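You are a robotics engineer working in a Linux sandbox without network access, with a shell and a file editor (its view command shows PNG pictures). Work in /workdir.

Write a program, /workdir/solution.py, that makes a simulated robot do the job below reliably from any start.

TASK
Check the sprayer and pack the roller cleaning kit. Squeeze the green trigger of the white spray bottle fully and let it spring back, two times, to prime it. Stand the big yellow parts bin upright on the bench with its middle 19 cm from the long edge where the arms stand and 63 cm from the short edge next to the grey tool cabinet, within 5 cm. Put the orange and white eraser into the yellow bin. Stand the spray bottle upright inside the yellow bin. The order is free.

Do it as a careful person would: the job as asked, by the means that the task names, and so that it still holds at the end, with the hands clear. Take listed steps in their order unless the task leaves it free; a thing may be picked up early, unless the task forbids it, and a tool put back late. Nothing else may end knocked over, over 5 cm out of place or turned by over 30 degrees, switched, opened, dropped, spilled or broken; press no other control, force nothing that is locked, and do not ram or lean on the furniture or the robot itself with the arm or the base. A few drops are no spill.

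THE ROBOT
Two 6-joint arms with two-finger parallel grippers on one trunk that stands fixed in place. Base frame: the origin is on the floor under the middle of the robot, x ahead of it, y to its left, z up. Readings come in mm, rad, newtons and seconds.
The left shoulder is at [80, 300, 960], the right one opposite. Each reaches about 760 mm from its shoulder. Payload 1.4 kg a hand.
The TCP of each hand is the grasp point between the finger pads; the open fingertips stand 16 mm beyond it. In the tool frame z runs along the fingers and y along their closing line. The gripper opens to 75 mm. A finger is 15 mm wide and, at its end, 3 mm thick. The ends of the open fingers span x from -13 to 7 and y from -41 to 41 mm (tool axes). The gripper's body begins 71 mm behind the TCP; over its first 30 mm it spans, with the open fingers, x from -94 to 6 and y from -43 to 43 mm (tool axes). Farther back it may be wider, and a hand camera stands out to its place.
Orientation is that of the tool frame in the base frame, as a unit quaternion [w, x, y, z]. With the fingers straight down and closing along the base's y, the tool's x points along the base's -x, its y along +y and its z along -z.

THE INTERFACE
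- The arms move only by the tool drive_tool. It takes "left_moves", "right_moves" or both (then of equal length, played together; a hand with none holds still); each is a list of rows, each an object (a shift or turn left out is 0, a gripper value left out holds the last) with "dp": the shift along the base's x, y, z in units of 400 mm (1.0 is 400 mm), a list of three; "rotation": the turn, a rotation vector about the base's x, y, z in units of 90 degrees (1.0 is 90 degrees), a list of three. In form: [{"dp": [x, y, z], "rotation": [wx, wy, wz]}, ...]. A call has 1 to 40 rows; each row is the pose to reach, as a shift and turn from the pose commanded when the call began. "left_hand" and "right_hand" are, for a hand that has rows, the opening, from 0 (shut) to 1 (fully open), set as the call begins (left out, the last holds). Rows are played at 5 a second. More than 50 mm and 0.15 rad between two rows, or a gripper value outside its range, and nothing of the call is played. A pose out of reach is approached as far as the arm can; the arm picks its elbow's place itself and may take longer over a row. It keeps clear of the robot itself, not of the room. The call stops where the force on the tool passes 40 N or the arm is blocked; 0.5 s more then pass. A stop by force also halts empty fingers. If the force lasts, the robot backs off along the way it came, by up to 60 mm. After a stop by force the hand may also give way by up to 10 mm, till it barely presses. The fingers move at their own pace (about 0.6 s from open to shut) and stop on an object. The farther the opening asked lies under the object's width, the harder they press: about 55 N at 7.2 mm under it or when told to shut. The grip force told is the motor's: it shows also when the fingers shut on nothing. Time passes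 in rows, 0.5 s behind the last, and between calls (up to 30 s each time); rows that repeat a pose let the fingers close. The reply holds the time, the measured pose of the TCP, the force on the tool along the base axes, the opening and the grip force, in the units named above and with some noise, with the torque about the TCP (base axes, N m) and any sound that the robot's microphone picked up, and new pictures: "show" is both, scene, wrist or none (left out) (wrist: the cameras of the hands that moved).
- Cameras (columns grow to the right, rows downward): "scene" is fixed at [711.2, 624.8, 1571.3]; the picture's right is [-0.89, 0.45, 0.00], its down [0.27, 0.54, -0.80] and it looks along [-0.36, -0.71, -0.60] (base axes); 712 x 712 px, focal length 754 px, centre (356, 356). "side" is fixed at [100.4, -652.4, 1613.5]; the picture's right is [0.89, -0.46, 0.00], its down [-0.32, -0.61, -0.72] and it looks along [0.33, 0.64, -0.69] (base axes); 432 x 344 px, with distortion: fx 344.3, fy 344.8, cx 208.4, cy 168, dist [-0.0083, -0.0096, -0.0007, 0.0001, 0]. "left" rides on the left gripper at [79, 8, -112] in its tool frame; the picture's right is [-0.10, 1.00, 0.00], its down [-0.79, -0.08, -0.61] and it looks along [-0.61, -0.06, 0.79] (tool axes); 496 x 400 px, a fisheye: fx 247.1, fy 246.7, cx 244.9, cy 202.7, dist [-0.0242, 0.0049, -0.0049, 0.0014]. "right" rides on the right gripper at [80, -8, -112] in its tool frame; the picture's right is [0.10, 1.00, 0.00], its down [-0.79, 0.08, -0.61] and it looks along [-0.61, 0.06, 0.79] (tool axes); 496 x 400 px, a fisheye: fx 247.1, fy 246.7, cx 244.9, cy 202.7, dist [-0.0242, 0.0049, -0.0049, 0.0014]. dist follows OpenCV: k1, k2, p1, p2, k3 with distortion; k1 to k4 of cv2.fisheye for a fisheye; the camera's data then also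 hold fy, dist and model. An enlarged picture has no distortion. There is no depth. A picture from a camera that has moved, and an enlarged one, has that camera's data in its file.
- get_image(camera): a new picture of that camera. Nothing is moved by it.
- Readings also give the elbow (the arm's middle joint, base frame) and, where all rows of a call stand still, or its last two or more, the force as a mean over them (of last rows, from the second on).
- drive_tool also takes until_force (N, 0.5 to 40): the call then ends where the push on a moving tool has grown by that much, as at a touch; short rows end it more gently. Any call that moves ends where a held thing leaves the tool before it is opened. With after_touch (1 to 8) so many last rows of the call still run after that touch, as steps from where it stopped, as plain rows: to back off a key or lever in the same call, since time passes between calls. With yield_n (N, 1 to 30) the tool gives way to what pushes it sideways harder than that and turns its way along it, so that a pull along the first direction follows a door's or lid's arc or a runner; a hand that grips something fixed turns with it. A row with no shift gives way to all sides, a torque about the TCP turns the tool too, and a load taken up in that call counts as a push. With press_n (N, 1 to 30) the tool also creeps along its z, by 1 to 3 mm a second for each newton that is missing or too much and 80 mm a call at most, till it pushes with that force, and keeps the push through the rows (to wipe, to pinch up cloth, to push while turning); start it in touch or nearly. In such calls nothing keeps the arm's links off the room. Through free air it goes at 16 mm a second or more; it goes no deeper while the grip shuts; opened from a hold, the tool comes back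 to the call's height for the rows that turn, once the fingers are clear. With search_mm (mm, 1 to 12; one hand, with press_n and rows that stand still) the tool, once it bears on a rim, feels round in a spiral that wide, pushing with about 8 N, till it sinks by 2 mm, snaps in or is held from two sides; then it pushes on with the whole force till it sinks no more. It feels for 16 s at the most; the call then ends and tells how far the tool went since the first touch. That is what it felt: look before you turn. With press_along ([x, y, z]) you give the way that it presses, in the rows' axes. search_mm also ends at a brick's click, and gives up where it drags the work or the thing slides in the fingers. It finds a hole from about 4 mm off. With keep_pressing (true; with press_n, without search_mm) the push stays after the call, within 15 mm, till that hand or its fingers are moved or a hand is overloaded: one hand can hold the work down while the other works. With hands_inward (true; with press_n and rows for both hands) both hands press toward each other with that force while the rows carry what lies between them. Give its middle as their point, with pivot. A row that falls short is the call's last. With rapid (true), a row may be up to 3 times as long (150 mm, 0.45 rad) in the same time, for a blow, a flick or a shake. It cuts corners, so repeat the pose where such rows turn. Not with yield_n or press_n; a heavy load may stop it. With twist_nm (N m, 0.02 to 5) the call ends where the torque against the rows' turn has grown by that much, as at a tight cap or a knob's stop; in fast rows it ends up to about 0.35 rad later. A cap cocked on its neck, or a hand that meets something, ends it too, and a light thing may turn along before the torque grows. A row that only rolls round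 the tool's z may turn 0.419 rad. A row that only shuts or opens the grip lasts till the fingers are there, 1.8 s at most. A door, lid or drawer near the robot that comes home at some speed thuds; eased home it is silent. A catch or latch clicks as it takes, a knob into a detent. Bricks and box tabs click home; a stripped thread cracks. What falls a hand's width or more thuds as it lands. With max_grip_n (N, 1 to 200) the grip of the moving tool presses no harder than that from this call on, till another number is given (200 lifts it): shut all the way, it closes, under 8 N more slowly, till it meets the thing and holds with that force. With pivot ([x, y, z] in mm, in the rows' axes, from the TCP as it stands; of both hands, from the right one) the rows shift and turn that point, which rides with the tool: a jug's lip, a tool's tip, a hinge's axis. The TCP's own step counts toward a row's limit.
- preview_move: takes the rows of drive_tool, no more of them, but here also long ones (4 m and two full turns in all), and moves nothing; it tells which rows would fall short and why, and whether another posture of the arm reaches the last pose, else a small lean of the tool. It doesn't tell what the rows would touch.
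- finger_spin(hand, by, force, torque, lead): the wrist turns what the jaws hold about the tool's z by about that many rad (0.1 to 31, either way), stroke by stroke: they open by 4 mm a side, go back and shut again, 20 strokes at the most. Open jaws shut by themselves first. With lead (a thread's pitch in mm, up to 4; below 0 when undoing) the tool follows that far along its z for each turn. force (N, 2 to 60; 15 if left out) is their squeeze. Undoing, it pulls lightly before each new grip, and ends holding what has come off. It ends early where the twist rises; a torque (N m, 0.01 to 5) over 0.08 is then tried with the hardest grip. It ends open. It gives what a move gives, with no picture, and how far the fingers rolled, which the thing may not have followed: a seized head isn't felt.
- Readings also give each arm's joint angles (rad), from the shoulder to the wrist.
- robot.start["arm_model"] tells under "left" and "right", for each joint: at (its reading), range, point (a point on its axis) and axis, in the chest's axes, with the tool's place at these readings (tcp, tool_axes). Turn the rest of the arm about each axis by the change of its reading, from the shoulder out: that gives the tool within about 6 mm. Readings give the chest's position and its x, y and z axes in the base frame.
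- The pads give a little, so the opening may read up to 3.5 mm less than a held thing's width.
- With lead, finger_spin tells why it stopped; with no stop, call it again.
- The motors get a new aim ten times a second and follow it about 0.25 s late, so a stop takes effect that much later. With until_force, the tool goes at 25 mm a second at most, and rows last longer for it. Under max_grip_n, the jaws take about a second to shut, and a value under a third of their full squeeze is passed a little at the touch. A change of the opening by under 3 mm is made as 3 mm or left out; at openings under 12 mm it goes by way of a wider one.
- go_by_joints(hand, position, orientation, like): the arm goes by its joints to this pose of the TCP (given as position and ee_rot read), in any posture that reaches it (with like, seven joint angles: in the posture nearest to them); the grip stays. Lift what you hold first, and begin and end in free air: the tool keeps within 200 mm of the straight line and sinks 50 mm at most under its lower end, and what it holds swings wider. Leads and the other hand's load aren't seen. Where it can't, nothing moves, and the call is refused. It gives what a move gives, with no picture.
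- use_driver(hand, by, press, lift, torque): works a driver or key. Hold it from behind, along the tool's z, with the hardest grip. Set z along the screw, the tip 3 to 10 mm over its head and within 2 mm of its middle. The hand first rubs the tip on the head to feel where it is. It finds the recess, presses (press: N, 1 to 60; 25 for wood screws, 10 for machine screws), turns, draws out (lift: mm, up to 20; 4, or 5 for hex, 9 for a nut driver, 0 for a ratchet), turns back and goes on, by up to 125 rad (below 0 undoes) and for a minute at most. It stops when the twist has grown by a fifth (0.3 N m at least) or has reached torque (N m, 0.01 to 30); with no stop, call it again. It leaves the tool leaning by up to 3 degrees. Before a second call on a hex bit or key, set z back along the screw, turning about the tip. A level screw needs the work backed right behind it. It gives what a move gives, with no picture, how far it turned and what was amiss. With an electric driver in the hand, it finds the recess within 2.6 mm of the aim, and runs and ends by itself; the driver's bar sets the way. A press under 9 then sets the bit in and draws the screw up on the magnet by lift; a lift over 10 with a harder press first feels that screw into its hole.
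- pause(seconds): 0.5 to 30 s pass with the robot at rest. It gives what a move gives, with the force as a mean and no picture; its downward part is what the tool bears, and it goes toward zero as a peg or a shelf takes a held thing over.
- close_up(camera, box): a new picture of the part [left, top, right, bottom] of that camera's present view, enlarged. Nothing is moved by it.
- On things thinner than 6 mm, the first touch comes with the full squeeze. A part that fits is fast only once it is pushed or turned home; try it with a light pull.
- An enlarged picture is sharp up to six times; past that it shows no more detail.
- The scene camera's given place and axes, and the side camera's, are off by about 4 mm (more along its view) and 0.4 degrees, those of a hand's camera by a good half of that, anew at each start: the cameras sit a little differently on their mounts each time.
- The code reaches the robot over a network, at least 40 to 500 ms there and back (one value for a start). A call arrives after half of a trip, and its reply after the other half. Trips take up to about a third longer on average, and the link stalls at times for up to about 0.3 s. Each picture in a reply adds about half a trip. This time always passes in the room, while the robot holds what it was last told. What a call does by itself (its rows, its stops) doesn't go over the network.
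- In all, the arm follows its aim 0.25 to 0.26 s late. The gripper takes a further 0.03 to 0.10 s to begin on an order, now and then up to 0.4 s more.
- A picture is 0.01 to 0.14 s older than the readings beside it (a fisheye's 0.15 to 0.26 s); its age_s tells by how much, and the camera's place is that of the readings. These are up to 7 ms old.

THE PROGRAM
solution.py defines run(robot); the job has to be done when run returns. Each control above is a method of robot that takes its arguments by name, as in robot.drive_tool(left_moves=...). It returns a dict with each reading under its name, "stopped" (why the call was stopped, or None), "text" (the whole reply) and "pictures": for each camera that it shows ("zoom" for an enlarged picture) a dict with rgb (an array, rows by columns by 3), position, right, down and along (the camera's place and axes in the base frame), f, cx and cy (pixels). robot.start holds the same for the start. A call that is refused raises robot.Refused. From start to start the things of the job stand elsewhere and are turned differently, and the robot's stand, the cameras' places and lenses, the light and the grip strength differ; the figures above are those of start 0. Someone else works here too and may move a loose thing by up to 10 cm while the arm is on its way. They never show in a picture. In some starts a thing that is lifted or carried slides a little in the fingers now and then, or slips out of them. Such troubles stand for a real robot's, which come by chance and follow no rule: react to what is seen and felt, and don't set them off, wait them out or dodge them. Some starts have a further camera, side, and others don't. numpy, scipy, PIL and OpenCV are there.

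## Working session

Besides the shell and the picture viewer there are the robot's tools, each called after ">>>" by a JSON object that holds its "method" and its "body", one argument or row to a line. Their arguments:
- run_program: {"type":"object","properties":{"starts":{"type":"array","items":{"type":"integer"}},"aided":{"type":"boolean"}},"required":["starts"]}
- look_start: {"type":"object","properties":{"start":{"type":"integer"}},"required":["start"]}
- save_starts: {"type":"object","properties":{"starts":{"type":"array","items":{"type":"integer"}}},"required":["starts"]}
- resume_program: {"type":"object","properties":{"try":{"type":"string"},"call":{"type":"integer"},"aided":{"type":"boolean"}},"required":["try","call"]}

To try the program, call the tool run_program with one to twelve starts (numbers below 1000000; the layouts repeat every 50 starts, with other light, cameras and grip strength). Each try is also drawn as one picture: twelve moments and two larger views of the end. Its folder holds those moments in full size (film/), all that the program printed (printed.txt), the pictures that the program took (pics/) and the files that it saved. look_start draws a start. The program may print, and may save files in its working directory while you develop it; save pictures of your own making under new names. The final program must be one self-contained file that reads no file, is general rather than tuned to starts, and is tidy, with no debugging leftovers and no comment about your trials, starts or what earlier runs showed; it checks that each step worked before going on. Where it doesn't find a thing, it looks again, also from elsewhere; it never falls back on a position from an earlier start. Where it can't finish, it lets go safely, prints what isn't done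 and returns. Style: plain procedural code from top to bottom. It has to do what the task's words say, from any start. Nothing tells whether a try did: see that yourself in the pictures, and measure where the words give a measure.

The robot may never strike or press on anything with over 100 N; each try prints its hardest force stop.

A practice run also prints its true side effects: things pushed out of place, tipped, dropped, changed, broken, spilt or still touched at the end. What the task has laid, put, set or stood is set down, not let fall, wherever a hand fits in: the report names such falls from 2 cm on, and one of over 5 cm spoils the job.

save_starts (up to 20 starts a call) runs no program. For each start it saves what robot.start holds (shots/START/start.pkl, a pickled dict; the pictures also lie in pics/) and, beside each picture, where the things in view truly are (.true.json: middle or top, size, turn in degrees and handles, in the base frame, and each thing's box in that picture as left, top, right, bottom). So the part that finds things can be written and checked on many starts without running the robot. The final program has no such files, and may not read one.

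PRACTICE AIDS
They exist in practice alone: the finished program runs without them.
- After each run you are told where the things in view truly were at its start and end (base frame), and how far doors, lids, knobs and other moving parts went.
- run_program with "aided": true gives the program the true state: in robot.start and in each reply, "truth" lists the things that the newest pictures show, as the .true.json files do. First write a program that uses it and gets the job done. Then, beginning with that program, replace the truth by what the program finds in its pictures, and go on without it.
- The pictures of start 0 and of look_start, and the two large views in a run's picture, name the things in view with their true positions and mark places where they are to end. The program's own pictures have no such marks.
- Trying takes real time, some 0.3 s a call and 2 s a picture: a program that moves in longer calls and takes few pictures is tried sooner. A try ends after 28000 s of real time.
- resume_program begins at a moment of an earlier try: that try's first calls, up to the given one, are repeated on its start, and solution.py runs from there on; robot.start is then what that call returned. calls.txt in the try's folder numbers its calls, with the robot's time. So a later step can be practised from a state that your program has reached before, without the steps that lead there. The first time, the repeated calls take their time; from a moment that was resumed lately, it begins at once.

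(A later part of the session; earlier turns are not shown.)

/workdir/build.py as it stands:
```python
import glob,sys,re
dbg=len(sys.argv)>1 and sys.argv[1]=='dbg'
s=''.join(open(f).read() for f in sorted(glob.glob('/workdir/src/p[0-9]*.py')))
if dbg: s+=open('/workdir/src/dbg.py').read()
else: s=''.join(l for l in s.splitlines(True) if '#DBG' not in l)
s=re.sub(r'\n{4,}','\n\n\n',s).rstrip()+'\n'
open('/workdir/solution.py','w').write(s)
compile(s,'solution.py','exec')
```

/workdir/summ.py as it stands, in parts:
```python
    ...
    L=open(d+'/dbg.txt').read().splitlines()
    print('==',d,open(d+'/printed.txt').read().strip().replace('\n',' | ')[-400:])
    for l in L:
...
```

>>> {"method": "run_program", "body": {
  "starts": [3031,3025,3020,3043,3001,3009,3013,3022,3036,3045]
}}

```text
start 3031: the program ran to its end; ended at 224 s after 137 calls; force stops 0; side effects: none; picture: runs/038_start3031/film.png
truly, at the start (base frame, mm): cleaner spray trigger middle [593.0, 142.0, 1085.0], turned to -0.0 degrees (shut 0.0, open 20.0); parts bin middle [480.0, -220.0, 922.0], turned -90.0 degrees; workbench front strip top [460.0, 200.0, 860.0], turned -90.0 degrees; eraser middle [468.0, 209.0, 866.0], turned 52.0 degrees; cleaner spray middle [577.0, 175.0, 995.0], turned 116.0 degrees; small hex key middle [641.0, -181.0, 861.0], turned -75.0 degrees; blue disc right wing middle [645.0, -151.0, 861.0], turned to -0.0 degrees (shut 0.0, open 50.0); blue scoring disc middle [651.0, -118.0, 861.0], turned -50.0 degrees; blue disc right tip middle [669.0, -160.0, 861.0], turned to -0.0 degrees (shut 0.0, open 50.0); yellow disc left tip middle [630.0, -384.0, 861.0], turned to -0.0 degrees (shut 0.0, open 50.0); yellow disc left wing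 middle [626.0, -409.0, 861.0], turned to -0.0 degrees (shut 0.0, open 50.0); yellow disc right tip middle [655.0, -375.0, 861.0], turned to -0.0 degrees (shut 0.0, open 50.0); blue disc left tip middle [689.0, -144.0, 861.0], turned to -0.0 degrees (shut 0.0, open 50.0); tommy bar middle [695.0, -270.0, 863.0], turned 8.0 degrees; blue disc left wing middle [685.0, -119.0, 861.0], turned to -0.0 degrees (shut 0.0, open 50.0); light test card middle [635.0, 530.0, 860.0], its own corners [[608.0, 573.0, 860.0], [614.0, 483.0, 860.0], [662.0, 487.0, 860.0], [656.0, 577.0, 860.0]], 100% lying open
truly, at the end (base frame, mm): cleaner spray trigger middle [583.0, -59.0, 1089.0], turned to -0.0 degrees (shut 0.0, open 20.0); parts bin middle [519.0, -21.0, 922.0], turned -129.0 degrees; workbench front strip top [460.0, 200.0, 860.0], turned -90.0 degrees; eraser middle [474.0, 20.0, 870.0], turned -39.0 degrees; cleaner spray middle [553.0, -37.0, 999.0], turned 144.0 degrees; small hex key middle [641.0, -181.0, 861.0], turned -75.0 degrees; blue disc right wing middle [645.0, -151.0, 861.0], turned to -0.0 degrees (shut 0.0, open 50.0); blue scoring disc middle [651.0, -118.0, 861.0], turned -50.0 degrees; yellow disc left tip middle [630.0, -384.0, 861.0], turned to -0.0 degrees (shut 0.0, open 50.0); yellow disc left wing middle [626.0, -409.0, 861.0], turned to -0.0 degrees (shut 0.0, open 50.0); blue disc right tip middle [669.0, -160.0, 861.0], turned to -0.0 degrees (shut 0.0, open 50.0)
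truly, parts that move: cleaner spray trigger turns from 0 (shut) to 20 (open) degrees: -0 at the start, -0 to 20 on the way, -0 at the end; blue disc right wing turns from 0 (shut) to 50 (open) degrees: -0 at the start, -0 to -0 on the way, -0 at the end; blue disc right tip turns from 0 (shut) to 50 (open) degrees: -0 at the start, -0 to -0 on the way, -0 at the end; yellow disc left tip turns from 0 (shut) to 50 (open) degrees: -0 at the start, -0 to -0 on the way, -0 at the end; yellow disc left wing turns from 0 (shut) to 50 (open) degrees: -0 at the start, -0 to -0 on the way, -0 at the end; yellow disc right tip turns from 0 (shut) to 50 (open) degrees: -0 at the start, -0 to -0 on the way, -0 at the end; blue disc left tip turns from 0 (shut) to 50 (open) degrees: -0 at the start, -0 to -0 on the way, -0 at the end; blue disc left wing turns from 0 (shut) to 50 (open) degrees: -0 at the start, -0 to -0 on the way, -0 at the end
Done: the sprayer is primed and stands, with the eraser, in the bin at its place.

start 3025: the program ran to its end; ended at 337 s after 206 calls; force stops 0; side effects: none; picture: runs/038_start3025/film.png
truly, at the start (base frame, mm): cleaner spray trigger middle [460.0, 258.0, 1085.0], turned to -0.0 degrees (shut 0.0, open 20.0); parts bin middle [440.0, -283.0, 922.0], turned -1.0 degrees; workbench front strip top [460.0, 200.0, 860.0], turned -90.0 degrees; eraser middle [505.0, 189.0, 866.0], turned 152.0 degrees; cleaner spray middle [480.0, 288.0, 995.0], turned 57.0 degrees; yellow disc left tip middle [630.0, -384.0, 861.0], turned to -0.0 degrees (shut 0.0, open 50.0); yellow disc left wing middle [626.0, -409.0, 861.0], turned to -0.0 degrees (shut 0.0, open 50.0); small hex key middle [641.0, -181.0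, 861.0], turned -75.0 degrees; yellow disc right tip middle [655.0, -375.0, 861.0], turned to -0.0 degrees (shut 0.0, open 50.0); yellow scoring disc middle [657.0, -420.0, 861.0], turned 110.0 degrees; yellow disc right wing middle [674.0, -391.0, 861.0], turned to -0.0 degrees (shut 0.0, open 50.0); blue disc right wing middle [645.0, -151.0, 861.0], turned to -0.0 degrees (shut 0.0, open 50.0); tommy bar middle [695.0, -270.0, 863.0], turned 8.0 degrees; blue disc right tip middle [669.0, -160.0, 861.0], turned to -0.0 degrees (shut 0.0, open 50.0); blue scoring disc middle [651.0, -118.0, 861.0], turned -50.0 degrees; blue disc left tip middle [689.0, -144.0, 861.0], turned to -0.0 degrees (shut 0.0, open 50.0)
truly, at the end (base frame, mm): cleaner spray trigger middle [521.0, -44.0, 1089.0], turned to -0.0 degrees (shut 0.0, open 20.0); parts bin middle [525.0, -36.0, 922.0], turned -114.0 degrees; workbench front strip top [460.0, 200.0, 860.0], turned -90.0 degrees; eraser middle [467.0, -11.0, 870.0], turned 156.0 degrees; cleaner spray middle [554.0, -60.0, 999.0], turned -25.0 degrees; small hex key middle [641.0, -181.0, 861.0], turned -75.0 degrees; blue disc right wing middle [645.0, -151.0, 861.0], turned to -0.0 degrees (shut 0.0, open 50.0); yellow disc left tip middle [630.0, -384.0, 861.0], turned to -0.0 degrees (shut 0.0, open 50.0); blue scoring disc middle [651.0, -118.0, 861.0], turned -50.0 degrees; yellow disc left wing middle [626.0, -409.0, 861.0], turned to -0.0 degrees (shut 0.0, open 50.0); blue disc right tip middle [669.0, -160.0, 861.0], turned to -0.0 degrees (shut 0.0, open 50.0)
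truly, parts that move: cleaner spray trigger turns from 0 (shut) to 20 (open) degrees: -0 at the start, -0 to 20 on the way, -0 at the end; yellow disc left tip turns from 0 (shut) to 50 (open) degrees: -0 at the start, -0 to -0 on the way, -0 at the end; yellow disc left wing turns from 0 (shut) to 50 (open) degrees: -0 at the start, -0 to -0 on the way, -0 at the end; yellow disc right tip turns from 0 (shut) to 50 (open) degrees: -0 at the start, -0 to -0 on the way, -0 at the end; yellow disc right wing turns from 0 (shut) to 50 (open) degrees: -0 at the start, -0 to -0 on the way, -0 at the end; blue disc right wing turns from 0 (shut) to 50 (open) degrees: -0 at the start, -0 to -0 on the way, -0 at the end; blue disc right tip turns from 0 (shut) to 50 (open) degrees: -0 at the start, -0 to -0 on the way, -0 at the end; blue disc left tip turns from 0 (shut) to 50 (open) degrees: -0 at the start, -0 to -0 on the way, -0 at the end
Trouble: the right arm was stopped in row 7 (right hand): the held thing left the tool; the commanded pose is now the measured one.
Trouble: the left arm was stopped in row 7 (left hand): the held thing left the tool; the commanded pose is now the measured one.
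Done: the sprayer is primed and stands, with the eraser, in the bin at its place.

start 3020: the program ran to its end; ended at 430 s after 218 calls; force stops 0; side effects: none; picture: runs/038_start3020/film.png
truly, at the start (base frame, mm): cleaner spray trigger middle [552.0, 281.0, 1085.0], turned to -0.0 degrees (shut 0.0, open 20.0); parts bin middle [576.0, -207.0, 922.0], turned 88.0 degrees; workbench front strip top [610.0, 250.0, 860.0], turned -90.0 degrees; eraser middle [627.0, 194.0, 866.0], turned -24.0 degrees; cleaner spray middle [588.0, 281.0, 995.0], turned 0.0 degrees
truly, at the end (base frame, mm): cleaner spray trigger middle [659.0, 12.0, 1089.0], turned to -0.0 degrees (shut 0.0, open 20.0); parts bin middle [665.0, 24.0, 923.0], turned -98.0 degrees; workbench front strip top [610.0, 250.0, 860.0], turned -90.0 degrees; eraser middle [601.0, 32.0, 870.0], turned -9.0 degrees; cleaner spray middle [695.0, 8.0, 999.0], turned -7.0 degrees
truly, parts that move: cleaner spray trigger turns from 0 (shut) to 20 (open) degrees: -0 at the start, -0 to 20 on the way, -0 at the end; yellow disc left wing turns from 0 (shut) to 50 (open) degrees: -0 at the start, -0 to -0 on the way, -0 at the end; yellow disc left tip turns from 0 (shut) to 50 (open) degrees: -0 at the start, -0 to -0 on the way, -0 at the end; yellow disc right tip turns from 0 (shut) to 50 (open) degrees: -0 at the start, -0 to -0 on the way, -0 at the end; plain shaft turns from 0 (shut) to 360 (open) degrees: -0 at the start, -0 to -0 on the way, -0 at the end; grooved roller turns from 0 (shut) to 360 (open) degrees: -0 at the start, -0 to -0 on the way, -0 at the end; roller sleeve slides from 0 (shut) to 55 (open) mm: 0 at the start, 0 to 0 on the way,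 0 at the end; left anvil wheel turns from 0 (shut) to 360 (open) degrees: -0 at the start, -0 to -0 on the way, -0 at the end
Done: the sprayer is primed and stands, with the eraser, in the bin at its place.

start 3043: the program ran to its end; ended at 365 s after 203 calls; force stops 0; side effects: none; picture: runs/038_start3043/film.png
truly, at the start (base frame, mm): cleaner spray trigger middle [614.0, 247.0, 1085.0], turned to -0.0 degrees (shut 0.0, open 20.0); parts bin middle [597.0, -242.0, 922.0], turned 88.0 degrees; workbench front strip top [610.0, 150.0, 860.0], turned -90.0 degrees; eraser middle [539.0, 292.0, 866.0], turned -60.0 degrees; cleaner spray middle [630.0, 280.0, 995.0], turned 65.0 degrees; light test card middle [785.0, 480.0, 860.0], its own corners [[758.0, 523.0, 860.0], [764.0, 433.0, 860.0], [812.0, 437.0, 860.0], [806.0, 527.0, 860.0]], 100% lying open
truly, at the end (base frame, mm): cleaner spray trigger middle [665.0, -102.0, 1089.0], turned to -0.0 degrees (shut 0.0, open 20.0); parts bin middle [663.0, -99.0, 922.0], turned -112.0 degrees; workbench front strip top [610.0, 150.0, 860.0], turned -90.0 degrees; eraser middle [604.0, -76.0, 870.0], turned -22.0 degrees; cleaner spray middle [698.0, -117.0, 999.0], turned -24.0 degrees
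truly, parts that move: cleaner spray trigger turns from 0 (shut) to 20 (open) degrees: -0 at the start, -0 to 20 on the way, -0 at the end; yellow disc right tip turns from 0 (shut) to 50 (open) degrees: -0 at the start, -0 to -0 on the way, -0 at the end; left anvil wheel turns from 0 (shut) to 360 (open) degrees: -0 at the start, -0 to -0 on the way, -0 at the end; plain shaft turns from 0 (shut) to 360 (open) degrees: -0 at the start, -0 to -0 on the way, -0 at the end; grooved roller turns from 0 (shut) to 360 (open) degrees: -0 at the start, -0 to -0 on the way, -0 at the end; roller sleeve slides from 0 (shut) to 55 (open) mm: 0 at the start, 0 to 0 on the way, 0 at the end; left feed wheel turns from 0 (shut) to 360 (open) degrees: -0 at the start, -0 to -0 on the way, -0 at the end; left wheel carriage slides from -30 (shut) to 22 (open) mm: 0 at the start, 0 to 0 on the way, 0 at the end
Trouble: the bin is not where it was seen.
Done: the sprayer is primed and stands, with the eraser, in the bin at its place.

start 3001: the program ran to its end; ended at 267 s after 161 calls; force stops 0; side effects: none; picture: runs/038_start3001/film.png
truly, at the start (base frame, mm): cleaner spray trigger middle [674.0, 269.0, 1085.0], turned to -0.0 degrees (shut 0.0, open 20.0); parts bin middle [530.0, -270.0, 922.0], turned -90.0 degrees; workbench front strip top [510.0, 150.0, 860.0], turned -90.0 degrees; eraser middle [505.0, 219.0, 866.0], turned 156.0 degrees; cleaner spray middle [638.0, 279.0, 995.0], turned 163.0 degrees; light test card middle [685.0, 480.0, 860.0], its own corners [[658.0, 523.0, 860.0], [664.0, 433.0, 860.0], [712.0, 437.0, 860.0], [706.0, 527.0, 860.0]], 100% lying open; small hex key middle [691.0, -231.0, 861.0], turned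 -75.0 degrees; blue disc right wing middle [695.0, -201.0, 861.0], turned to -0.0 degrees (shut 0.0, open 50.0); yellow disc left wing middle [676.0, -459.0, 861.0], turned to -0.0 degrees (shut 0.0, open 50.0); medium test card middle [685.0, 590.0, 860.0], its own corners [[666.0, 637.0, 860.0], [656.0, 548.0, 860.0], [704.0, 543.0, 860.0], [714.0, 632.0, 860.0]], 100% lying open; blue scoring disc middle [701.0, -168.0, 861.0], turned -50.0 degrees; blue disc right tip middle [719.0, -210.0, 861.0], turned to -0.0 degrees (shut 0.0, open 50.0); yellow scoring disc middle [707.0, -470.0, 861.0], turned 110.0 degrees; tommy bar middle [745.0, -320.0, 863.0], turned 8.0 degrees; yellow disc right wing middle [724.0, -441.0, 861.0], turned to -0.0 degrees (shut 0.0, open 50.0); blue disc left tip middle [739.0, -194.0, 861.0], turned to -0.0 degrees (shut 0.0, open 50.0)
truly, at the end (base frame, mm): cleaner spray trigger middle [646.0, -98.0, 1089.0], turned to -0.0 degrees (shut 0.0, open 20.0); parts bin middle [576.0, -71.0, 922.0], turned -124.0 degrees; workbench front strip top [510.0, 150.0, 860.0], turned -90.0 degrees; eraser middle [527.0, -37.0, 870.0], turned 147.0 degrees; cleaner spray middle [614.0, -79.0, 999.0], turned 151.0 degrees
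truly, parts that move: cleaner spray trigger turns from 0 (shut) to 20 (open) degrees: -0 at the start, -0 to 20 on the way, -0 at the end; blue disc right wing turns from 0 (shut) to 50 (open) degrees: -0 at the start, -0 to -0 on the way, -0 at the end; yellow disc left wing turns from 0 (shut) to 50 (open) degrees: -0 at the start, -0 to -0 on the way, -0 at the end; blue disc right tip turns from 0 (shut) to 50 (open) degrees: -0 at the start, -0 to -0 on the way, -0 at the end; yellow disc right wing turns from 0 (shut) to 50 (open) degrees: -0 at the start, -0 to -0 on the way, -0 at the end; blue disc left tip turns from 0 (shut) to 50 (open) degrees: -0 at the start, -0 to -0 on the way, -0 at the end; blue disc left wing turns from 0 (shut) to 50 (open) degrees: -0 at the start, -0 to -0 on the way, -0 at the end; yellow disc left tip turns from 0 (shut) to 50 (open) degrees: -0 at the start, -0 to -0 on the way, -0 at the end
Trouble: the left arm was stopped in row 14 (left hand): the held thing left the tool; the commanded pose is now the measured one.
Done: the sprayer is primed and stands, with the eraser, in the bin at its place.

start 3009: the program ran to its end; ended at 277 s after 155 calls; force stops 0; side effects: none; picture: runs/038_start3009/film.png
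truly, at the start (base frame, mm): cleaner spray trigger middle [564.0, 144.0, 1085.0], turned to -0.0 degrees (shut 0.0, open 20.0); parts bin middle [530.0, -320.0, 922.0], turned -90.0 degrees; workbench front strip top [510.0, 100.0, 860.0], turned -90.0 degrees; eraser middle [418.0, -7.0, 866.0], turned -63.0 degrees; cleaner spray middle [547.0, 111.0, 995.0], turned -117.0 degrees; light test card middle [685.0, 430.0, 860.0], its own corners [[658.0, 473.0, 860.0], [664.0, 383.0, 860.0], [712.0, 387.0, 860.0], [706.0, 477.0, 860.0]], 100% lying open; medium test card middle [685.0, 540.0, 860.0], its own corners [[666.0, 587.0, 860.0], [656.0, 498.0, 860.0], [704.0, 493.0, 860.0], [714.0, 582.0, 860.0]], 100% lying open; small hex key middle [691.0, -281.0, 861.0], turned -75.0 degrees; blue disc right wing middle [695.0, -251.0, 861.0], turned to -0.0 degrees (shut 0.0, open 50.0); blue scoring disc middle [701.0, -218.0, 861.0], turned -50.0 degrees; blue disc right tip middle [719.0, -260.0, 861.0], turned to -0.0 degrees (shut 0.0, open 50.0); yellow disc left wing middle [676.0, -509.0, 861.0], turned to -0.0 degrees (shut 0.0, open 50.0); blue disc left wing middle [735.0, -219.0, 861.0], turned to -0.0 degrees (shut 0.0, open 50.0); blue disc left tip middle [739.0, -244.0, 861.0], turned to -0.0 degrees (shut 0.0, open 50.0); bone folder middle [774.0, 525.0, 863.0], turned -78.0 degrees; tommy bar middle [745.0, -370.0, 863.0], turned 8.0 degrees
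truly, at the end (base frame, mm): cleaner spray trigger middle [608.0, -163.0, 1089.0], turned to -0.0 degrees (shut 0.0, open 20.0); parts bin middle [557.0, -111.0, 922.0], turned -129.0 degrees; workbench front strip top [510.0, 100.0, 860.0], turned -90.0 degrees; eraser middle [506.0, -69.0, 870.0], turned -39.0 degrees; cleaner spray middle [579.0, -141.0, 999.0], turned 142.0 degrees
truly, parts that move: cleaner spray trigger turns from 0 (shut) to 20 (open) degrees: -0 at the start, -0 to 20 on the way, -0 at the end; blue disc right wing turns from 0 (shut) to 50 (open) degrees: -0 at the start, -0 to -0 on the way, -0 at the end; blue disc right tip turns from 0 (shut) to 50 (open) degrees: -0 at the start, -0 to -0 on the way, -0 at the end; yellow disc left wing turns from 0 (shut) to 50 (open) degrees: -0 at the start, -0 to -0 on the way, -0 at the end; blue disc left wing turns from 0 (shut) to 50 (open) degrees: -0 at the start, -0 to -0 on the way, -0 at the end; blue disc left tip turns from 0 (shut) to 50 (open) degrees: -0 at the start, -0 to -0 on the way, -0 at the end; yellow disc right wing turns from 0 (shut) to 50 (open) degrees: -0 at the start, -0 to -0 on the way, -0 at the end; yellow disc left tip turns from 0 (shut) to 50 (open) degrees: -0 at the start, -0 to -0 on the way, -0 at the end
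Trouble: the left arm was stopped in row 7 (left hand): the held thing left the tool; the commanded pose is now the measured one.
Done: the sprayer is primed and stands, with the eraser, in the bin at its place.

start 3013: the program ran to its end; ended at 280 s after 156 calls; force stops 0; side effects: none; picture: runs/038_start3013/film.png
truly, at the start (base frame, mm): cleaner spray trigger middle [608.0, 323.0, 1085.0], turned to -0.0 degrees (shut 0.0, open 20.0); parts bin middle [466.0, -251.0, 922.0], turned 90.0 degrees; workbench front strip top [510.0, 100.0, 860.0], turned -90.0 degrees; eraser middle [444.0, 248.0, 866.0], turned -136.0 degrees; cleaner spray middle [571.0, 320.0, 995.0], turned -175.0 degrees; yellow disc left tip middle [680.0, -484.0, 861.0], turned to -0.0 degrees (shut 0.0, open 50.0); yellow disc left wing middle [676.0, -509.0, 861.0], turned to -0.0 degrees (shut 0.0, open 50.0); small hex key middle [691.0, -281.0, 861.0], turned -75.0 degrees; yellow disc right tip middle [705.0, -475.0, 861.0], turned to -0.0 degrees (shut 0.0, open 50.0); yellow scoring disc middle [707.0, -520.0, 861.0], turned 110.0 degrees; blue disc right wing middle [695.0, -251.0, 861.0], turned to -0.0 degrees (shut 0.0, open 50.0); yellow disc right wing middle [724.0, -491.0, 861.0], turned to -0.0 degrees (shut 0.0, open 50.0); tommy bar middle [745.0, -370.0, 863.0], turned 8.0 degrees; blue disc right tip middle [719.0, -260.0, 861.0], turned to -0.0 degrees (shut 0.0, open 50.0); blue scoring disc middle [701.0, -218.0, 861.0], turned -50.0 degrees; blue disc left tip middle [739.0, -244.0, 861.0], turned to -0.0 degrees (shut 0.0, open 50.0)
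truly, at the end (base frame, mm): cleaner spray trigger middle [617.0, -169.0, 1089.0], turned to -0.0 degrees (shut 0.0, open 20.0); parts bin middle [548.0, -121.0, 922.0], turned -131.0 degrees; workbench front strip top [510.0, 100.0, 860.0], turned -90.0 degrees; eraser middle [502.0, -79.0, 870.0], turned 139.0 degrees; cleaner spray middle [589.0, -145.0, 999.0], turned 139.0 degrees
truly, parts that move: cleaner spray trigger turns from 0 (shut) to 20 (open) degrees: -0 at the start, -0 to 20 on the way, -0 at the end; yellow disc left tip turns from 0 (shut) to 50 (open) degrees: -0 at the start, -0 to -0 on the way, -0 at the end; yellow disc left wing turns from 0 (shut) to 50 (open) degrees: -0 at the start, -0 to -0 on the way, -0 at the end; yellow disc right tip turns from 0 (shut) to 50 (open) degrees: -0 at the start, -0 to -0 on the way, -0 at the end; blue disc right wing turns from 0 (shut) to 50 (open) degrees: -0 at the start, -0 to -0 on the way, -0 at the end; yellow disc right wing turns from 0 (shut) to 50 (open) degrees: -0 at the start, -0 to -0 on the way, -0 at the end; blue disc right tip turns from 0 (shut) to 50 (open) degrees: -0 at the start, -0 to -0 on the way, -0 at the end; blue disc left tip turns from 0 (shut) to 50 (open) degrees: -0 at the start, -0 to -0 on the way, -0 at the end
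Done: the sprayer is primed and stands, with the eraser, in the bin at its place.

start 3022: the program ran to its end; ended at 325 s after 164 calls; force stops 0; side effects: none; picture: runs/038_start3022/film.png
truly, at the start (base frame, mm): cleaner spray trigger middle [541.0, 301.0, 1085.0], turned to -0.0 degrees (shut 0.0, open 20.0); parts bin middle [468.0, -158.0, 922.0], turned 1.0 degrees; workbench front strip top [510.0, 150.0, 860.0], turned -90.0 degrees; eraser middle [422.0, 81.0, 866.0], turned -164.0 degrees; cleaner spray middle [521.0, 332.0, 995.0], turned 123.0 degrees; yellow disc left wing middle [676.0, -459.0, 861.0], turned to -0.0 degrees (shut 0.0, open 50.0); yellow disc left tip middle [680.0, -434.0, 861.0], turned to -0.0 degrees (shut 0.0, open 50.0); yellow disc right tip middle [705.0, -425.0, 861.0], turned to -0.0 degrees (shut 0.0, open 50.0); yellow scoring disc middle [707.0, -470.0, 861.0], turned 110.0 degrees; yellow disc right wing middle [724.0, -441.0, 861.0], turned to -0.0 degrees (shut 0.0, open 50.0); small hex key middle [691.0, -231.0, 861.0], turned -75.0 degrees; tommy bar middle [745.0, -320.0, 863.0], turned 8.0 degrees; blue disc right wing middle [695.0, -201.0, 861.0], turned to -0.0 degrees (shut 0.0, open 50.0); blue disc right tip middle [719.0, -210.0, 861.0], turned to -0.0 degrees (shut 0.0, open 50.0); blue scoring disc middle [701.0, -168.0, 861.0], turned -50.0 degrees; blue disc left tip middle [739.0, -194.0, 861.0], turned to -0.0 degrees (shut 0.0, open 50.0)
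truly, at the end (base frame, mm): cleaner spray trigger middle [613.0, -108.0, 1089.0], turned to -0.0 degrees (shut 0.0, open 20.0); parts bin middle [565.0, -55.0, 922.0], turned -125.0 degrees; workbench front strip top [510.0, 150.0, 860.0], turned -90.0 degrees; eraser middle [518.0, -20.0, 870.0], turned 146.0 degrees; cleaner spray middle [582.0, -88.0, 999.0], turned 148.0 degrees
truly, parts that move: cleaner spray trigger turns from 0 (shut) to 20 (open) degrees: -0 at the start, -0 to 20 on the way, -0 at the end; yellow disc left wing turns from 0 (shut) to 50 (open) degrees: -0 at the start, -0 to -0 on the way, -0 at the end; yellow disc left tip turns from 0 (shut) to 50 (open) degrees: -0 at the start, -0 to -0 on the way, -0 at the end; yellow disc right tip turns from 0 (shut) to 50 (open) degrees: -0 at the start, -0 to -0 on the way, -0 at the end; yellow disc right wing turns from 0 (shut) to 50 (open) degrees: -0 at the start, -0 to -0 on the way, -0 at the end; blue disc right wing turns from 0 (shut) to 50 (open) degrees: -0 at the start, -0 to -0 on the way, -0 at the end; blue disc right tip turns from 0 (shut) to 50 (open) degrees: -0 at the start, -0 to -0 on the way, -0 at the end; blue disc left tip turns from 0 (shut) to 50 (open) degrees: -0 at the start, -0 to -0 on the way, -0 at the end
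Done: the sprayer is primed and stands, with the eraser, in the bin at its place.

start 3036: the program ran to its end; ended at 449 s after 213 calls; force stops 0; side effects: none; picture: runs/038_start3036/film.png
truly, at the start (base frame, mm): cleaner spray trigger middle [486.0, 234.0, 1085.0], turned to -0.0 degrees (shut 0.0, open 20.0); parts bin middle [503.0, -292.0, 922.0], turned 0.0 degrees; workbench front strip top [510.0, 150.0, 860.0], turned -90.0 degrees; eraser middle [513.0, 158.0, 866.0], turned -26.0 degrees; cleaner spray middle [522.0, 242.0, 995.0], turned 11.0 degrees; small hex key middle [691.0, -231.0, 861.0], turned -75.0 degrees; yellow disc left tip middle [680.0, -434.0, 861.0], turned to -0.0 degrees (shut 0.0, open 50.0); blue disc right wing middle [695.0, -201.0, 861.0], turned to -0.0 degrees (shut 0.0, open 50.0); yellow disc left wing middle [676.0, -459.0, 861.0], turned to -0.0 degrees (shut 0.0, open 50.0); blue scoring disc middle [701.0, -168.0, 861.0], turned -50.0 degrees; yellow disc right tip middle [705.0, -425.0, 861.0], turned to -0.0 degrees (shut 0.0, open 50.0); light test card middle [685.0, 480.0, 860.0], its own corners [[658.0, 523.0, 860.0], [664.0, 433.0, 860.0], [712.0, 437.0, 860.0], [706.0, 527.0, 860.0]], 100% lying open; blue disc right tip middle [719.0, -210.0, 861.0], turned to -0.0 degrees (shut 0.0, open 50.0); yellow scoring disc middle [707.0, -470.0, 861.0], turned 110.0 degrees; tommy bar middle [745.0, -320.0, 863.0], turned 8.0 degrees; yellow disc right wing middle [724.0, -441.0, 861.0], turned to -0.0 degrees (shut 0.0, open 50.0)
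truly, at the end (base frame, mm): cleaner spray trigger middle [578.0, -67.0, 1089.0], turned to -0.0 degrees (shut 0.0, open 20.0); parts bin middle [567.0, -78.0, 922.0], turned -126.0 degrees; workbench front strip top [510.0, 150.0, 860.0], turned -90.0 degrees; eraser middle [517.0, -45.0, 870.0], turned -35.0 degrees; cleaner spray middle [606.0, -90.0, 999.0], turned -39.0 degrees; small hex key middle [691.0, -231.0, 861.0], turned -75.0 degrees
truly, parts that move: cleaner spray trigger turns from 0 (shut) to 20 (open) degrees: -0 at the start, -0 to 20 on the way, -0 at the end; yellow disc left tip turns from 0 (shut) to 50 (open) degrees: -0 at the start, -0 to -0 on the way, -0 at the end; blue disc right wing turns from 0 (shut) to 50 (open) degrees: -0 at the start, -0 to -0 on the way, -0 at the end; yellow disc left wing turns from 0 (shut) to 50 (open) degrees: -0 at the start, -0 to -0 on the way, -0 at the end; yellow disc right tip turns from 0 (shut) to 50 (open) degrees: -0 at the start, -0 to -0 on the way, -0 at the end; blue disc right tip turns from 0 (shut) to 50 (open) degrees: -0 at the start, -0 to -0 on the way, -0 at the end; yellow disc right wing turns from 0 (shut) to 50 (open) degrees: -0 at the start, -0 to -0 on the way, -0 at the end; blue disc left tip turns from 0 (shut) to 50 (open) degrees: -0 at the start, -0 to -0 on the way, -0 at the end
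Trouble: the right arm was stopped in row 4 (right hand): the held thing left the tool; the commanded pose is now the measured one.
Trouble: the right arm was stopped in row 6 (right hand): the held thing left the tool; the commanded pose is now the measured one.
Trouble: the right arm was stopped in row 5 (right hand): the held thing left the tool; the commanded pose is now the measured one.
Done: the sprayer is primed and stands, with the eraser, in the bin at its place.

start 3045: the program ran to its end; ended at 230 s after 134 calls; force stops 0; side effects: none; picture: runs/038_start3045/film.png
truly, at the start (base frame, mm): cleaner spray trigger middle [619.0, 349.0, 1085.0], turned to -0.0 degrees (shut 0.0, open 20.0); parts bin middle [530.0, -220.0, 922.0], turned -90.0 degrees; workbench front strip top [510.0, 200.0, 860.0], turned -90.0 degrees; eraser middle [480.0, 193.0, 866.0], turned -120.0 degrees; cleaner spray middle [639.0, 318.0, 995.0], turned -58.0 degrees; light test card middle [685.0, 530.0, 860.0], its own corners [[658.0, 573.0, 860.0], [664.0, 483.0, 860.0], [712.0, 487.0, 860.0], [706.0, 577.0, 860.0]], 100% lying open; yellow disc left tip middle [680.0, -384.0, 861.0], turned to -0.0 degrees (shut 0.0, open 50.0); yellow disc left wing middle [676.0, -409.0, 861.0], turned to -0.0 degrees (shut 0.0, open 50.0); small hex key middle [691.0, -181.0, 861.0], turned -75.0 degrees; yellow disc right tip middle [705.0, -375.0, 861.0], turned to -0.0 degrees (shut 0.0, open 50.0); blue disc right wing middle [695.0, -151.0, 861.0], turned to -0.0 degrees (shut 0.0, open 50.0); yellow scoring disc middle [707.0, -420.0, 861.0], turned 110.0 degrees; yellow disc right wing middle [724.0, -391.0, 861.0], turned to -0.0 degrees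 (shut 0.0, open 50.0); blue scoring disc middle [701.0, -118.0, 861.0], turned -50.0 degrees; blue disc right tip middle [719.0, -160.0, 861.0], turned to -0.0 degrees (shut 0.0, open 50.0); tommy bar middle [745.0, -270.0, 863.0], turned 8.0 degrees
truly, at the end (base frame, mm): cleaner spray trigger middle [572.0, -25.0, 1089.0], turned to -0.0 degrees (shut 0.0, open 20.0); parts bin middle [574.0, -18.0, 922.0], turned -120.0 degrees; workbench front strip top [510.0, 200.0, 860.0], turned -90.0 degrees; eraser middle [530.0, 9.0, 870.0], turned -120.0 degrees; cleaner spray middle [603.0, -44.0, 999.0], turned -30.0 degrees
truly, parts that move: cleaner spray trigger turns from 0 (shut) to 20 (open) degrees: -0 at the start, -0 to 20 on the way, -0 at the end; yellow disc left tip turns from 0 (shut) to 50 (open) degrees: -0 at the start, -0 to -0 on the way, -0 at the end; yellow disc left wing turns from 0 (shut) to 50 (open) degrees: -0 at the start, -0 to -0 on the way, -0 at the end; yellow disc right tip turns from 0 (shut) to 50 (open) degrees: -0 at the start, -0 to -0 on the way, -0 at the end; blue disc right wing turns from 0 (shut) to 50 (open) degrees: -0 at the start, -0 to -0 on the way, -0 at the end; yellow disc right wing turns from 0 (shut) to 50 (open) degrees: -0 at the start, -0 to -0 on the way, -0 at the end; blue disc right tip turns from 0 (shut) to 50 (open) degrees: -0 at the start, -0 to -0 on the way, -0 at the end; left anvil wheel turns from 0 (shut) to 360 (open) degrees: -0 at the start, -0 to -0 on the way, -0 at the end
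Done: the sprayer is primed and stands, with the eraser, in the bin at its place.
```

View /workdir/runs/038_start3036/film.png

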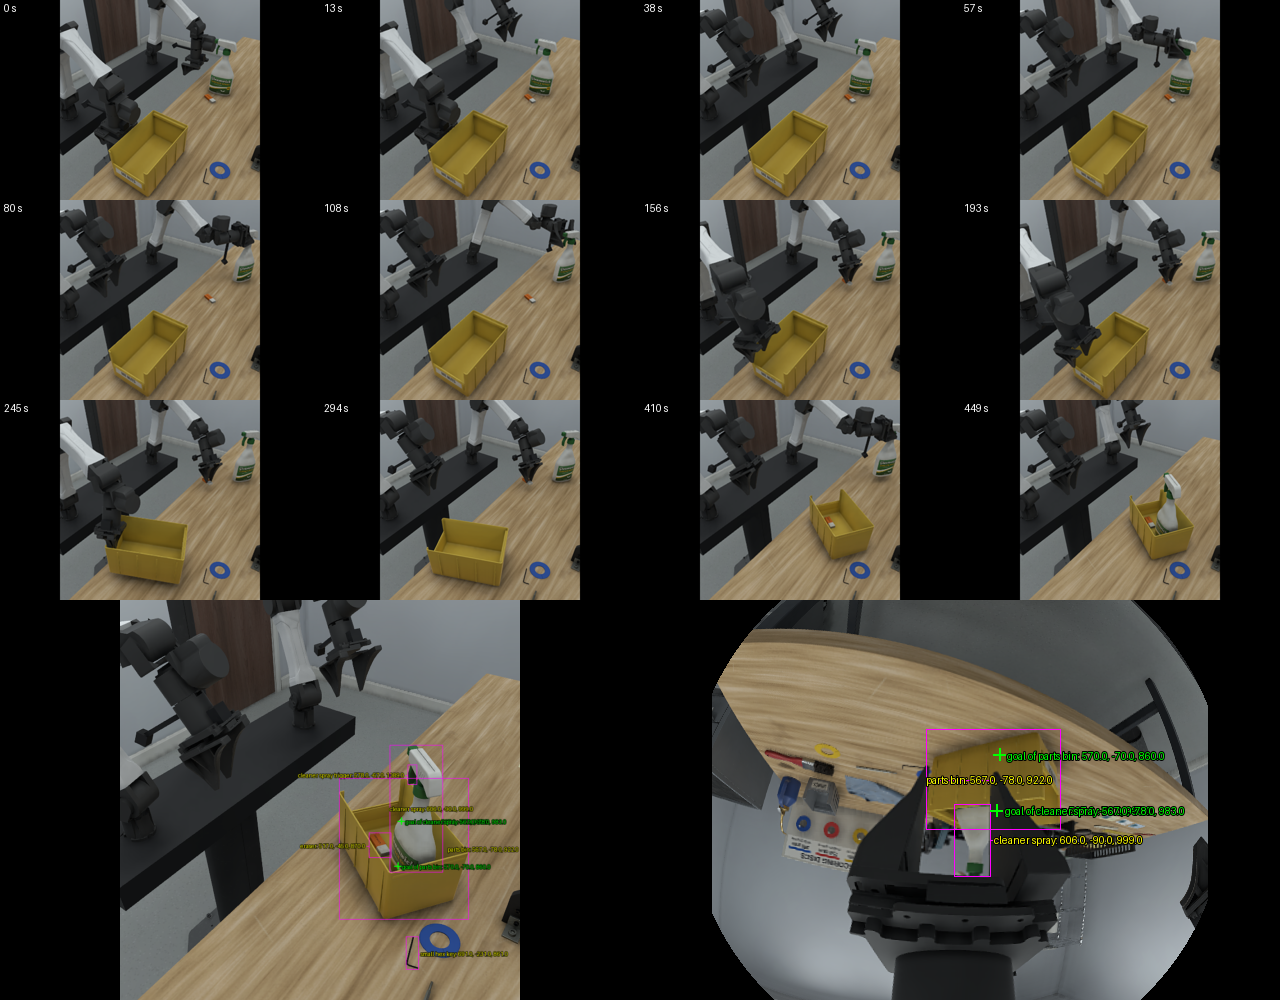

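```bash
cd /workdir && cut -c1-60 runs/038_start3036/calls.txt | awk '$2>125 && $2<350' | awk '{printf "%s:%s:%s ", $1,$2,substr($4,1,5)} END {print ""}'; ls runs/038_start3036/pics | grep png | tr '\n' ' '; echo; grep -c "left the tool" runs/0[23]*/printed.txt | grep -v ":0" | sed 's#runs/##; s#/printed.txt##' | tr '\n' ' '
```

```text
63:130.4:drive 64:132.6:drive 65:133.1:close 66:135.7:drive 67:136.1:close 68:138.5:drive 69:139.8:drive 70:142.2:drive 71:144.6:drive 72:146.6:drive 73:149.2:drive 74:153.9:drive 75:156.0:drive 76:156.5:get_i 77:158.4:drive 78:158.9:get_i 79:162.1:drive 80:163.5:drive 81:165.8:drive 82:168.0:drive 83:170.3:drive 84:172.6:drive 85:173.9:drive 86:175.3:drive 87:177.5:drive 88:180.3:drive 89:183.3:drive 90:183.7:get_i 91:188.8:drive 92:191.0:drive 93:191.4:get_i 94:193.4:drive 95:193.9:get_i 96:197.2:drive 97:198.9:drive 98:201.3:drive 99:203.5:drive 100:205.5:drive 101:206.9:drive 102:208.3:drive 103:210.5:drive 104:213.0:drive 105:216.1:drive 106:216.5:get_i 107:221.5:drive 108:223.7:drive 109:224.2:get_i 110:226.2:drive 111:226.7:get_i 112:229.8:drive 113:231.7:drive 114:234.3:drive 115:236.2:drive 116:238.7:drive 117:240.6:drive 118:244.9:drive 119:246.9:drive 120:249.5:drive 121:251.4:drive 122:252.8:drive 123:255.1:drive 124:257.9:drive 125:258.3:get_i 126:262.5:drive 127:265.6:drive 128:268.7:drive 129:269.1:get_i 130:272.3:drive 131:274.9:drive 132:277.0:drive 133:279.4:drive 134:281.3:drive 135:283.6:drive 136:285.0:drive 137:286.4:drive 138:288.5:drive 139:291.1:drive 140:293.7:drive 141:294.1:get_i 142:297.4:drive 143:299.7:drive 144:300.1:get_i 145:303.3:drive 146:304.7:drive 147:307.0:drive 148:309.2:drive 149:311.6:drive 150:313.5:drive 151:318.1:drive 152:320.2:drive 153:321.9:drive 154:324.5:drive 155:326.4:drive 156:327.9:drive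 157:330.0:drive 158:332.6:drive 159:333.0:get_i 160:336.6:drive 161:337.1:get_i 162:337.9:get_i 163:341.9:drive 164:342.4:get_i 165:345.4:drive 166:347.2:drive 167:347.6:get_i 168:349.2:drive 
000_left.png 000_right.png 000_scene.png 000_side.png 001_scene.png 002_side.png 003_scene.png 004_zoom.png 005_side.png 006_zoom.png 010_left.png 012_right.png 015_zoom.png 018_scene.png 020_right.png 023_scene.png 025_scene.png 026_zoom.png 027_scene.png 028_zoom.png 032_zoom.png 034_zoom.png 037_zoom.png 058_zoom.png 063_zoom.png 067_zoom.png 073_zoom.png 077_zoom.png 079_zoom.png 084_zoom.png 086_zoom.png 098_right.png 100_right.png 114_scene.png 117_right.png 120_right.png 132_scene.png 135_right.png 137_right.png 154_right.png 158_right.png 172_scene.png 175_right.png 192_right.png 194_right.png 195_right.png 197_left.png 200_left.png 204_left.png 215_left.png 216_zoom.png 217_right.png 220_zoom.png 224_zoom.png 236_right.png 246_zoom.png 249_scene.png 250_zoom.png 251_right.png 
022_start212:2 022_start24:1 022_start25:1 026_start11:4 026_start8:1 027_start14:2 028_start1:2 029_start275:1 030_start34:1 030_start37:2 035_start2029:1 037_start24:2 037_start69:1 038_start3001:1 038_start3009:1 038_start3025:2 038_start3036:3 
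```

```bash
cd /workdir && python3 build.py dbg
```

```text
(no output)
```

>>> {"method": "run_program", "body": {
  "starts": [3036],
  "aided": true
}}

```text
start 3036: the program ran to its end; ended at 448 s after 230 calls; force stops 0; side effects: none; picture: runs/039_start3036/film.png
truly, at the start (base frame, mm): cleaner spray trigger middle [486.0, 234.0, 1085.0], turned to -0.0 degrees (shut 0.0, open 20.0); parts bin middle [503.0, -292.0, 922.0], turned 0.0 degrees; workbench front strip top [510.0, 150.0, 860.0], turned -90.0 degrees; eraser middle [513.0, 158.0, 866.0], turned -26.0 degrees; cleaner spray middle [522.0, 242.0, 995.0], turned 11.0 degrees; small hex key middle [691.0, -231.0, 861.0], turned -75.0 degrees; yellow disc left tip middle [680.0, -434.0, 861.0], turned to -0.0 degrees (shut 0.0, open 50.0); blue disc right wing middle [695.0, -201.0, 861.0], turned to -0.0 degrees (shut 0.0, open 50.0); yellow disc left wing middle [676.0, -459.0, 861.0], turned to -0.0 degrees (shut 0.0, open 50.0); blue scoring disc middle [701.0, -168.0, 861.0], turned -50.0 degrees; yellow disc right tip middle [705.0, -425.0, 861.0], turned to -0.0 degrees (shut 0.0, open 50.0); light test card middle [685.0, 480.0, 860.0], its own corners [[658.0, 523.0, 860.0], [664.0, 433.0, 860.0], [712.0, 437.0, 860.0], [706.0, 527.0, 860.0]], 100% lying open; blue disc right tip middle [719.0, -210.0, 861.0], turned to -0.0 degrees (shut 0.0, open 50.0); yellow scoring disc middle [707.0, -470.0, 861.0], turned 110.0 degrees; tommy bar middle [745.0, -320.0, 863.0], turned 8.0 degrees; yellow disc right wing middle [724.0, -441.0, 861.0], turned to -0.0 degrees (shut 0.0, open 50.0)
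truly, at the end (base frame, mm): cleaner spray trigger middle [556.0, -75.0, 1089.0], turned to -0.0 degrees (shut 0.0, open 20.0); parts bin middle [563.0, -78.0, 922.0], turned -126.0 degrees; workbench front strip top [510.0, 150.0, 860.0], turned -90.0 degrees; eraser middle [512.0, -41.0, 870.0], turned -36.0 degrees; cleaner spray middle [586.0, -95.0, 999.0], turned -35.0 degrees; small hex key middle [691.0, -231.0, 861.0], turned -75.0 degrees
truly, parts that move: cleaner spray trigger turns from 0 (shut) to 20 (open) degrees: -0 at the start, -0 to 20 on the way, -0 at the end; yellow disc left tip turns from 0 (shut) to 50 (open) degrees: -0 at the start, -0 to -0 on the way, -0 at the end; blue disc right wing turns from 0 (shut) to 50 (open) degrees: -0 at the start, -0 to -0 on the way, -0 at the end; yellow disc left wing turns from 0 (shut) to 50 (open) degrees: -0 at the start, -0 to -0 on the way, -0 at the end; yellow disc right tip turns from 0 (shut) to 50 (open) degrees: -0 at the start, -0 to -0 on the way, -0 at the end; blue disc right tip turns from 0 (shut) to 50 (open) degrees: -0 at the start, -0 to -0 on the way, -0 at the end; yellow disc right wing turns from 0 (shut) to 50 (open) degrees: -0 at the start, -0 to -0 on the way, -0 at the end; blue disc left tip turns from 0 (shut) to 50 (open) degrees: -0 at the start, -0 to -0 on the way, -0 at the end
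Trouble: the bin is not where it was seen.
Trouble: the left arm was stopped in row 7 (left hand): the held thing left the tool; the commanded pose is now the measured one.
Trouble: the left arm was stopped in row 9 (left hand): the held thing left the tool; the commanded pose is now the measured one.
Done: the sprayer is primed and stands, with the eraser, in the bin at its place.
```

```bash
cd /workdir && python3 build.py && md5sum solution.py final_v5.py && grep -B4 "^TROUBLE\|REST.*y-[0-9.]* t[0-9] z860" runs/039_start3036/dbg.txt | grep -v " l \[" | cut -c1-150 | head -40; python3 - <<'E'
import pickle
M=pickle.load(open('/workdir/runs/039_start3036/moves.pkl','rb'))
print([(round(m['r']['time_s']),m['r']['right_opening'],m['r']['right_gripper_force']) for m in M if m['hand']=='right' and m['r']['right_opening']<15])
E
```

```text
0047e5f32173807a9150a11d86a34ea4  solution.py
0047e5f32173807a9150a11d86a34ea4  final_v5.py
bin plan [18] [ 517.5 -312.5  860. ] -89.34413732348777 -156.98687838461186
    t157 r [ 461. -404.  993.] err [-2.8  2.5  0.9] [-0.1  0.3 -0.1] lead [ 3. -2. -1.] F [-5.  3. -1.] op 74.9  
    t159 r [ 461. -405.  993.]  lead [ 3. -2. -1.] F [-3.  2. -2.] op 49.9  
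  #34 right bin [ 524.8 -342.2  853.7] y-97 lean [-4.   2.3] s 0.86 T [516, -371] y1.0 t0 z860.0
TROUBLE the bin is not where it was seen
--
    t192 r [ 408. -359.  948.] err [-6.2 -2.8 -5.7] [-0.7  2.9  0.8] lead [13.  1. 15.] F [ 4. -1. -3.] op 2.9  
    t194 r [ 411. -358.  934.] err [-3.1 -1.6 -0.9] [-0.5  0.8 -0.2] lead [17.  3. 17.] F [ 5. -1. -2.] op 2.9  
    t196 r [ 411. -358.  915.] err [-3.4 -2.   9.8] [-0.5  0.5  0.6] lead [11.  0. -1.] F [1. 0. 3.] op 2.9  
    t198 r [ 409. -358.  914.] err [-1.7  0.1 -0.3] [0.1 0.4 0.1] lead [ 2. -0.  0.] F [-1.  0.  0.] op 2.9  
  #38 REST [-5.1 -1.9 -1.5] T [508, -304] y-65.0 t0 z860.0
--
    t236 r [ 470. -105.  990.] err [-6.2 -2.5 -2.1] [-0.7  2.5  1. ] lead [12.  3. 17.] F [ 0.  1. -1.] op 2.9  
    t237 r [ 476. -102.  991.] err [ 0.4  1.  -0.4] [0.3 0.  0.1] lead [12.  2. 18.] F [ 4.  3. -0.] op 2.9  
    t240 r [ 476. -102.  971.] err [-0.1  0.9  9.3] [ 0.3 -0.1  0.5] lead [ 7. -0.  6.] F [2. 3. 3.] op 2.9  
    t242 r [ 476. -102.  971.] err [ 0.  -0.3 -0.3] [0.  0.3 0.1] lead [0. 0. 0.] F [ 0.  1. -1.] op 2.9  
  #41 REST [-0.1  0.6 -2. ] T [563, -78] y-126.0 t1 z860.0
--
OUT OF REACH []
TROUBLE the left arm was stopped in row 7 (left hand): the held thing left the tool; the commanded pose is now the measured one
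--
  #62 SEAT s 0.90 [ 5.2 -0.5 -5.6] [-0.9 -4.3 -0.5] grip [-1.  0.] T [555, 412] y51.0 t1 z891.0
free spot (-30, -8) 16.240185302889373
OUT OF REACH []
TROUBLE the left arm was stopped in row 9 (left hand): the held thing left the tool; the commanded pose is now the measured one
[(183, 2.9, 55.2), (185, 2.9, 54.7), (187, 2.9, 55.3), (192, 2.9, 54.9), (194, 2.9, 55.3), (196, 2.9, 55.1), (198, 2.9, 55.4), (200, 2.9, 55.0), (222, 2.9, 55.2), (225, 2.9, 55.1), (227, 2.9, 55.0), (229, 2.9, 54.7), (234, 2.9, 54.8), (236, 2.9, 54.7), (237, 2.9, 55.6), (240, 2.9, 55.1), (242, 2.9, 55.4), (244, 2.9, 55.3)]
```

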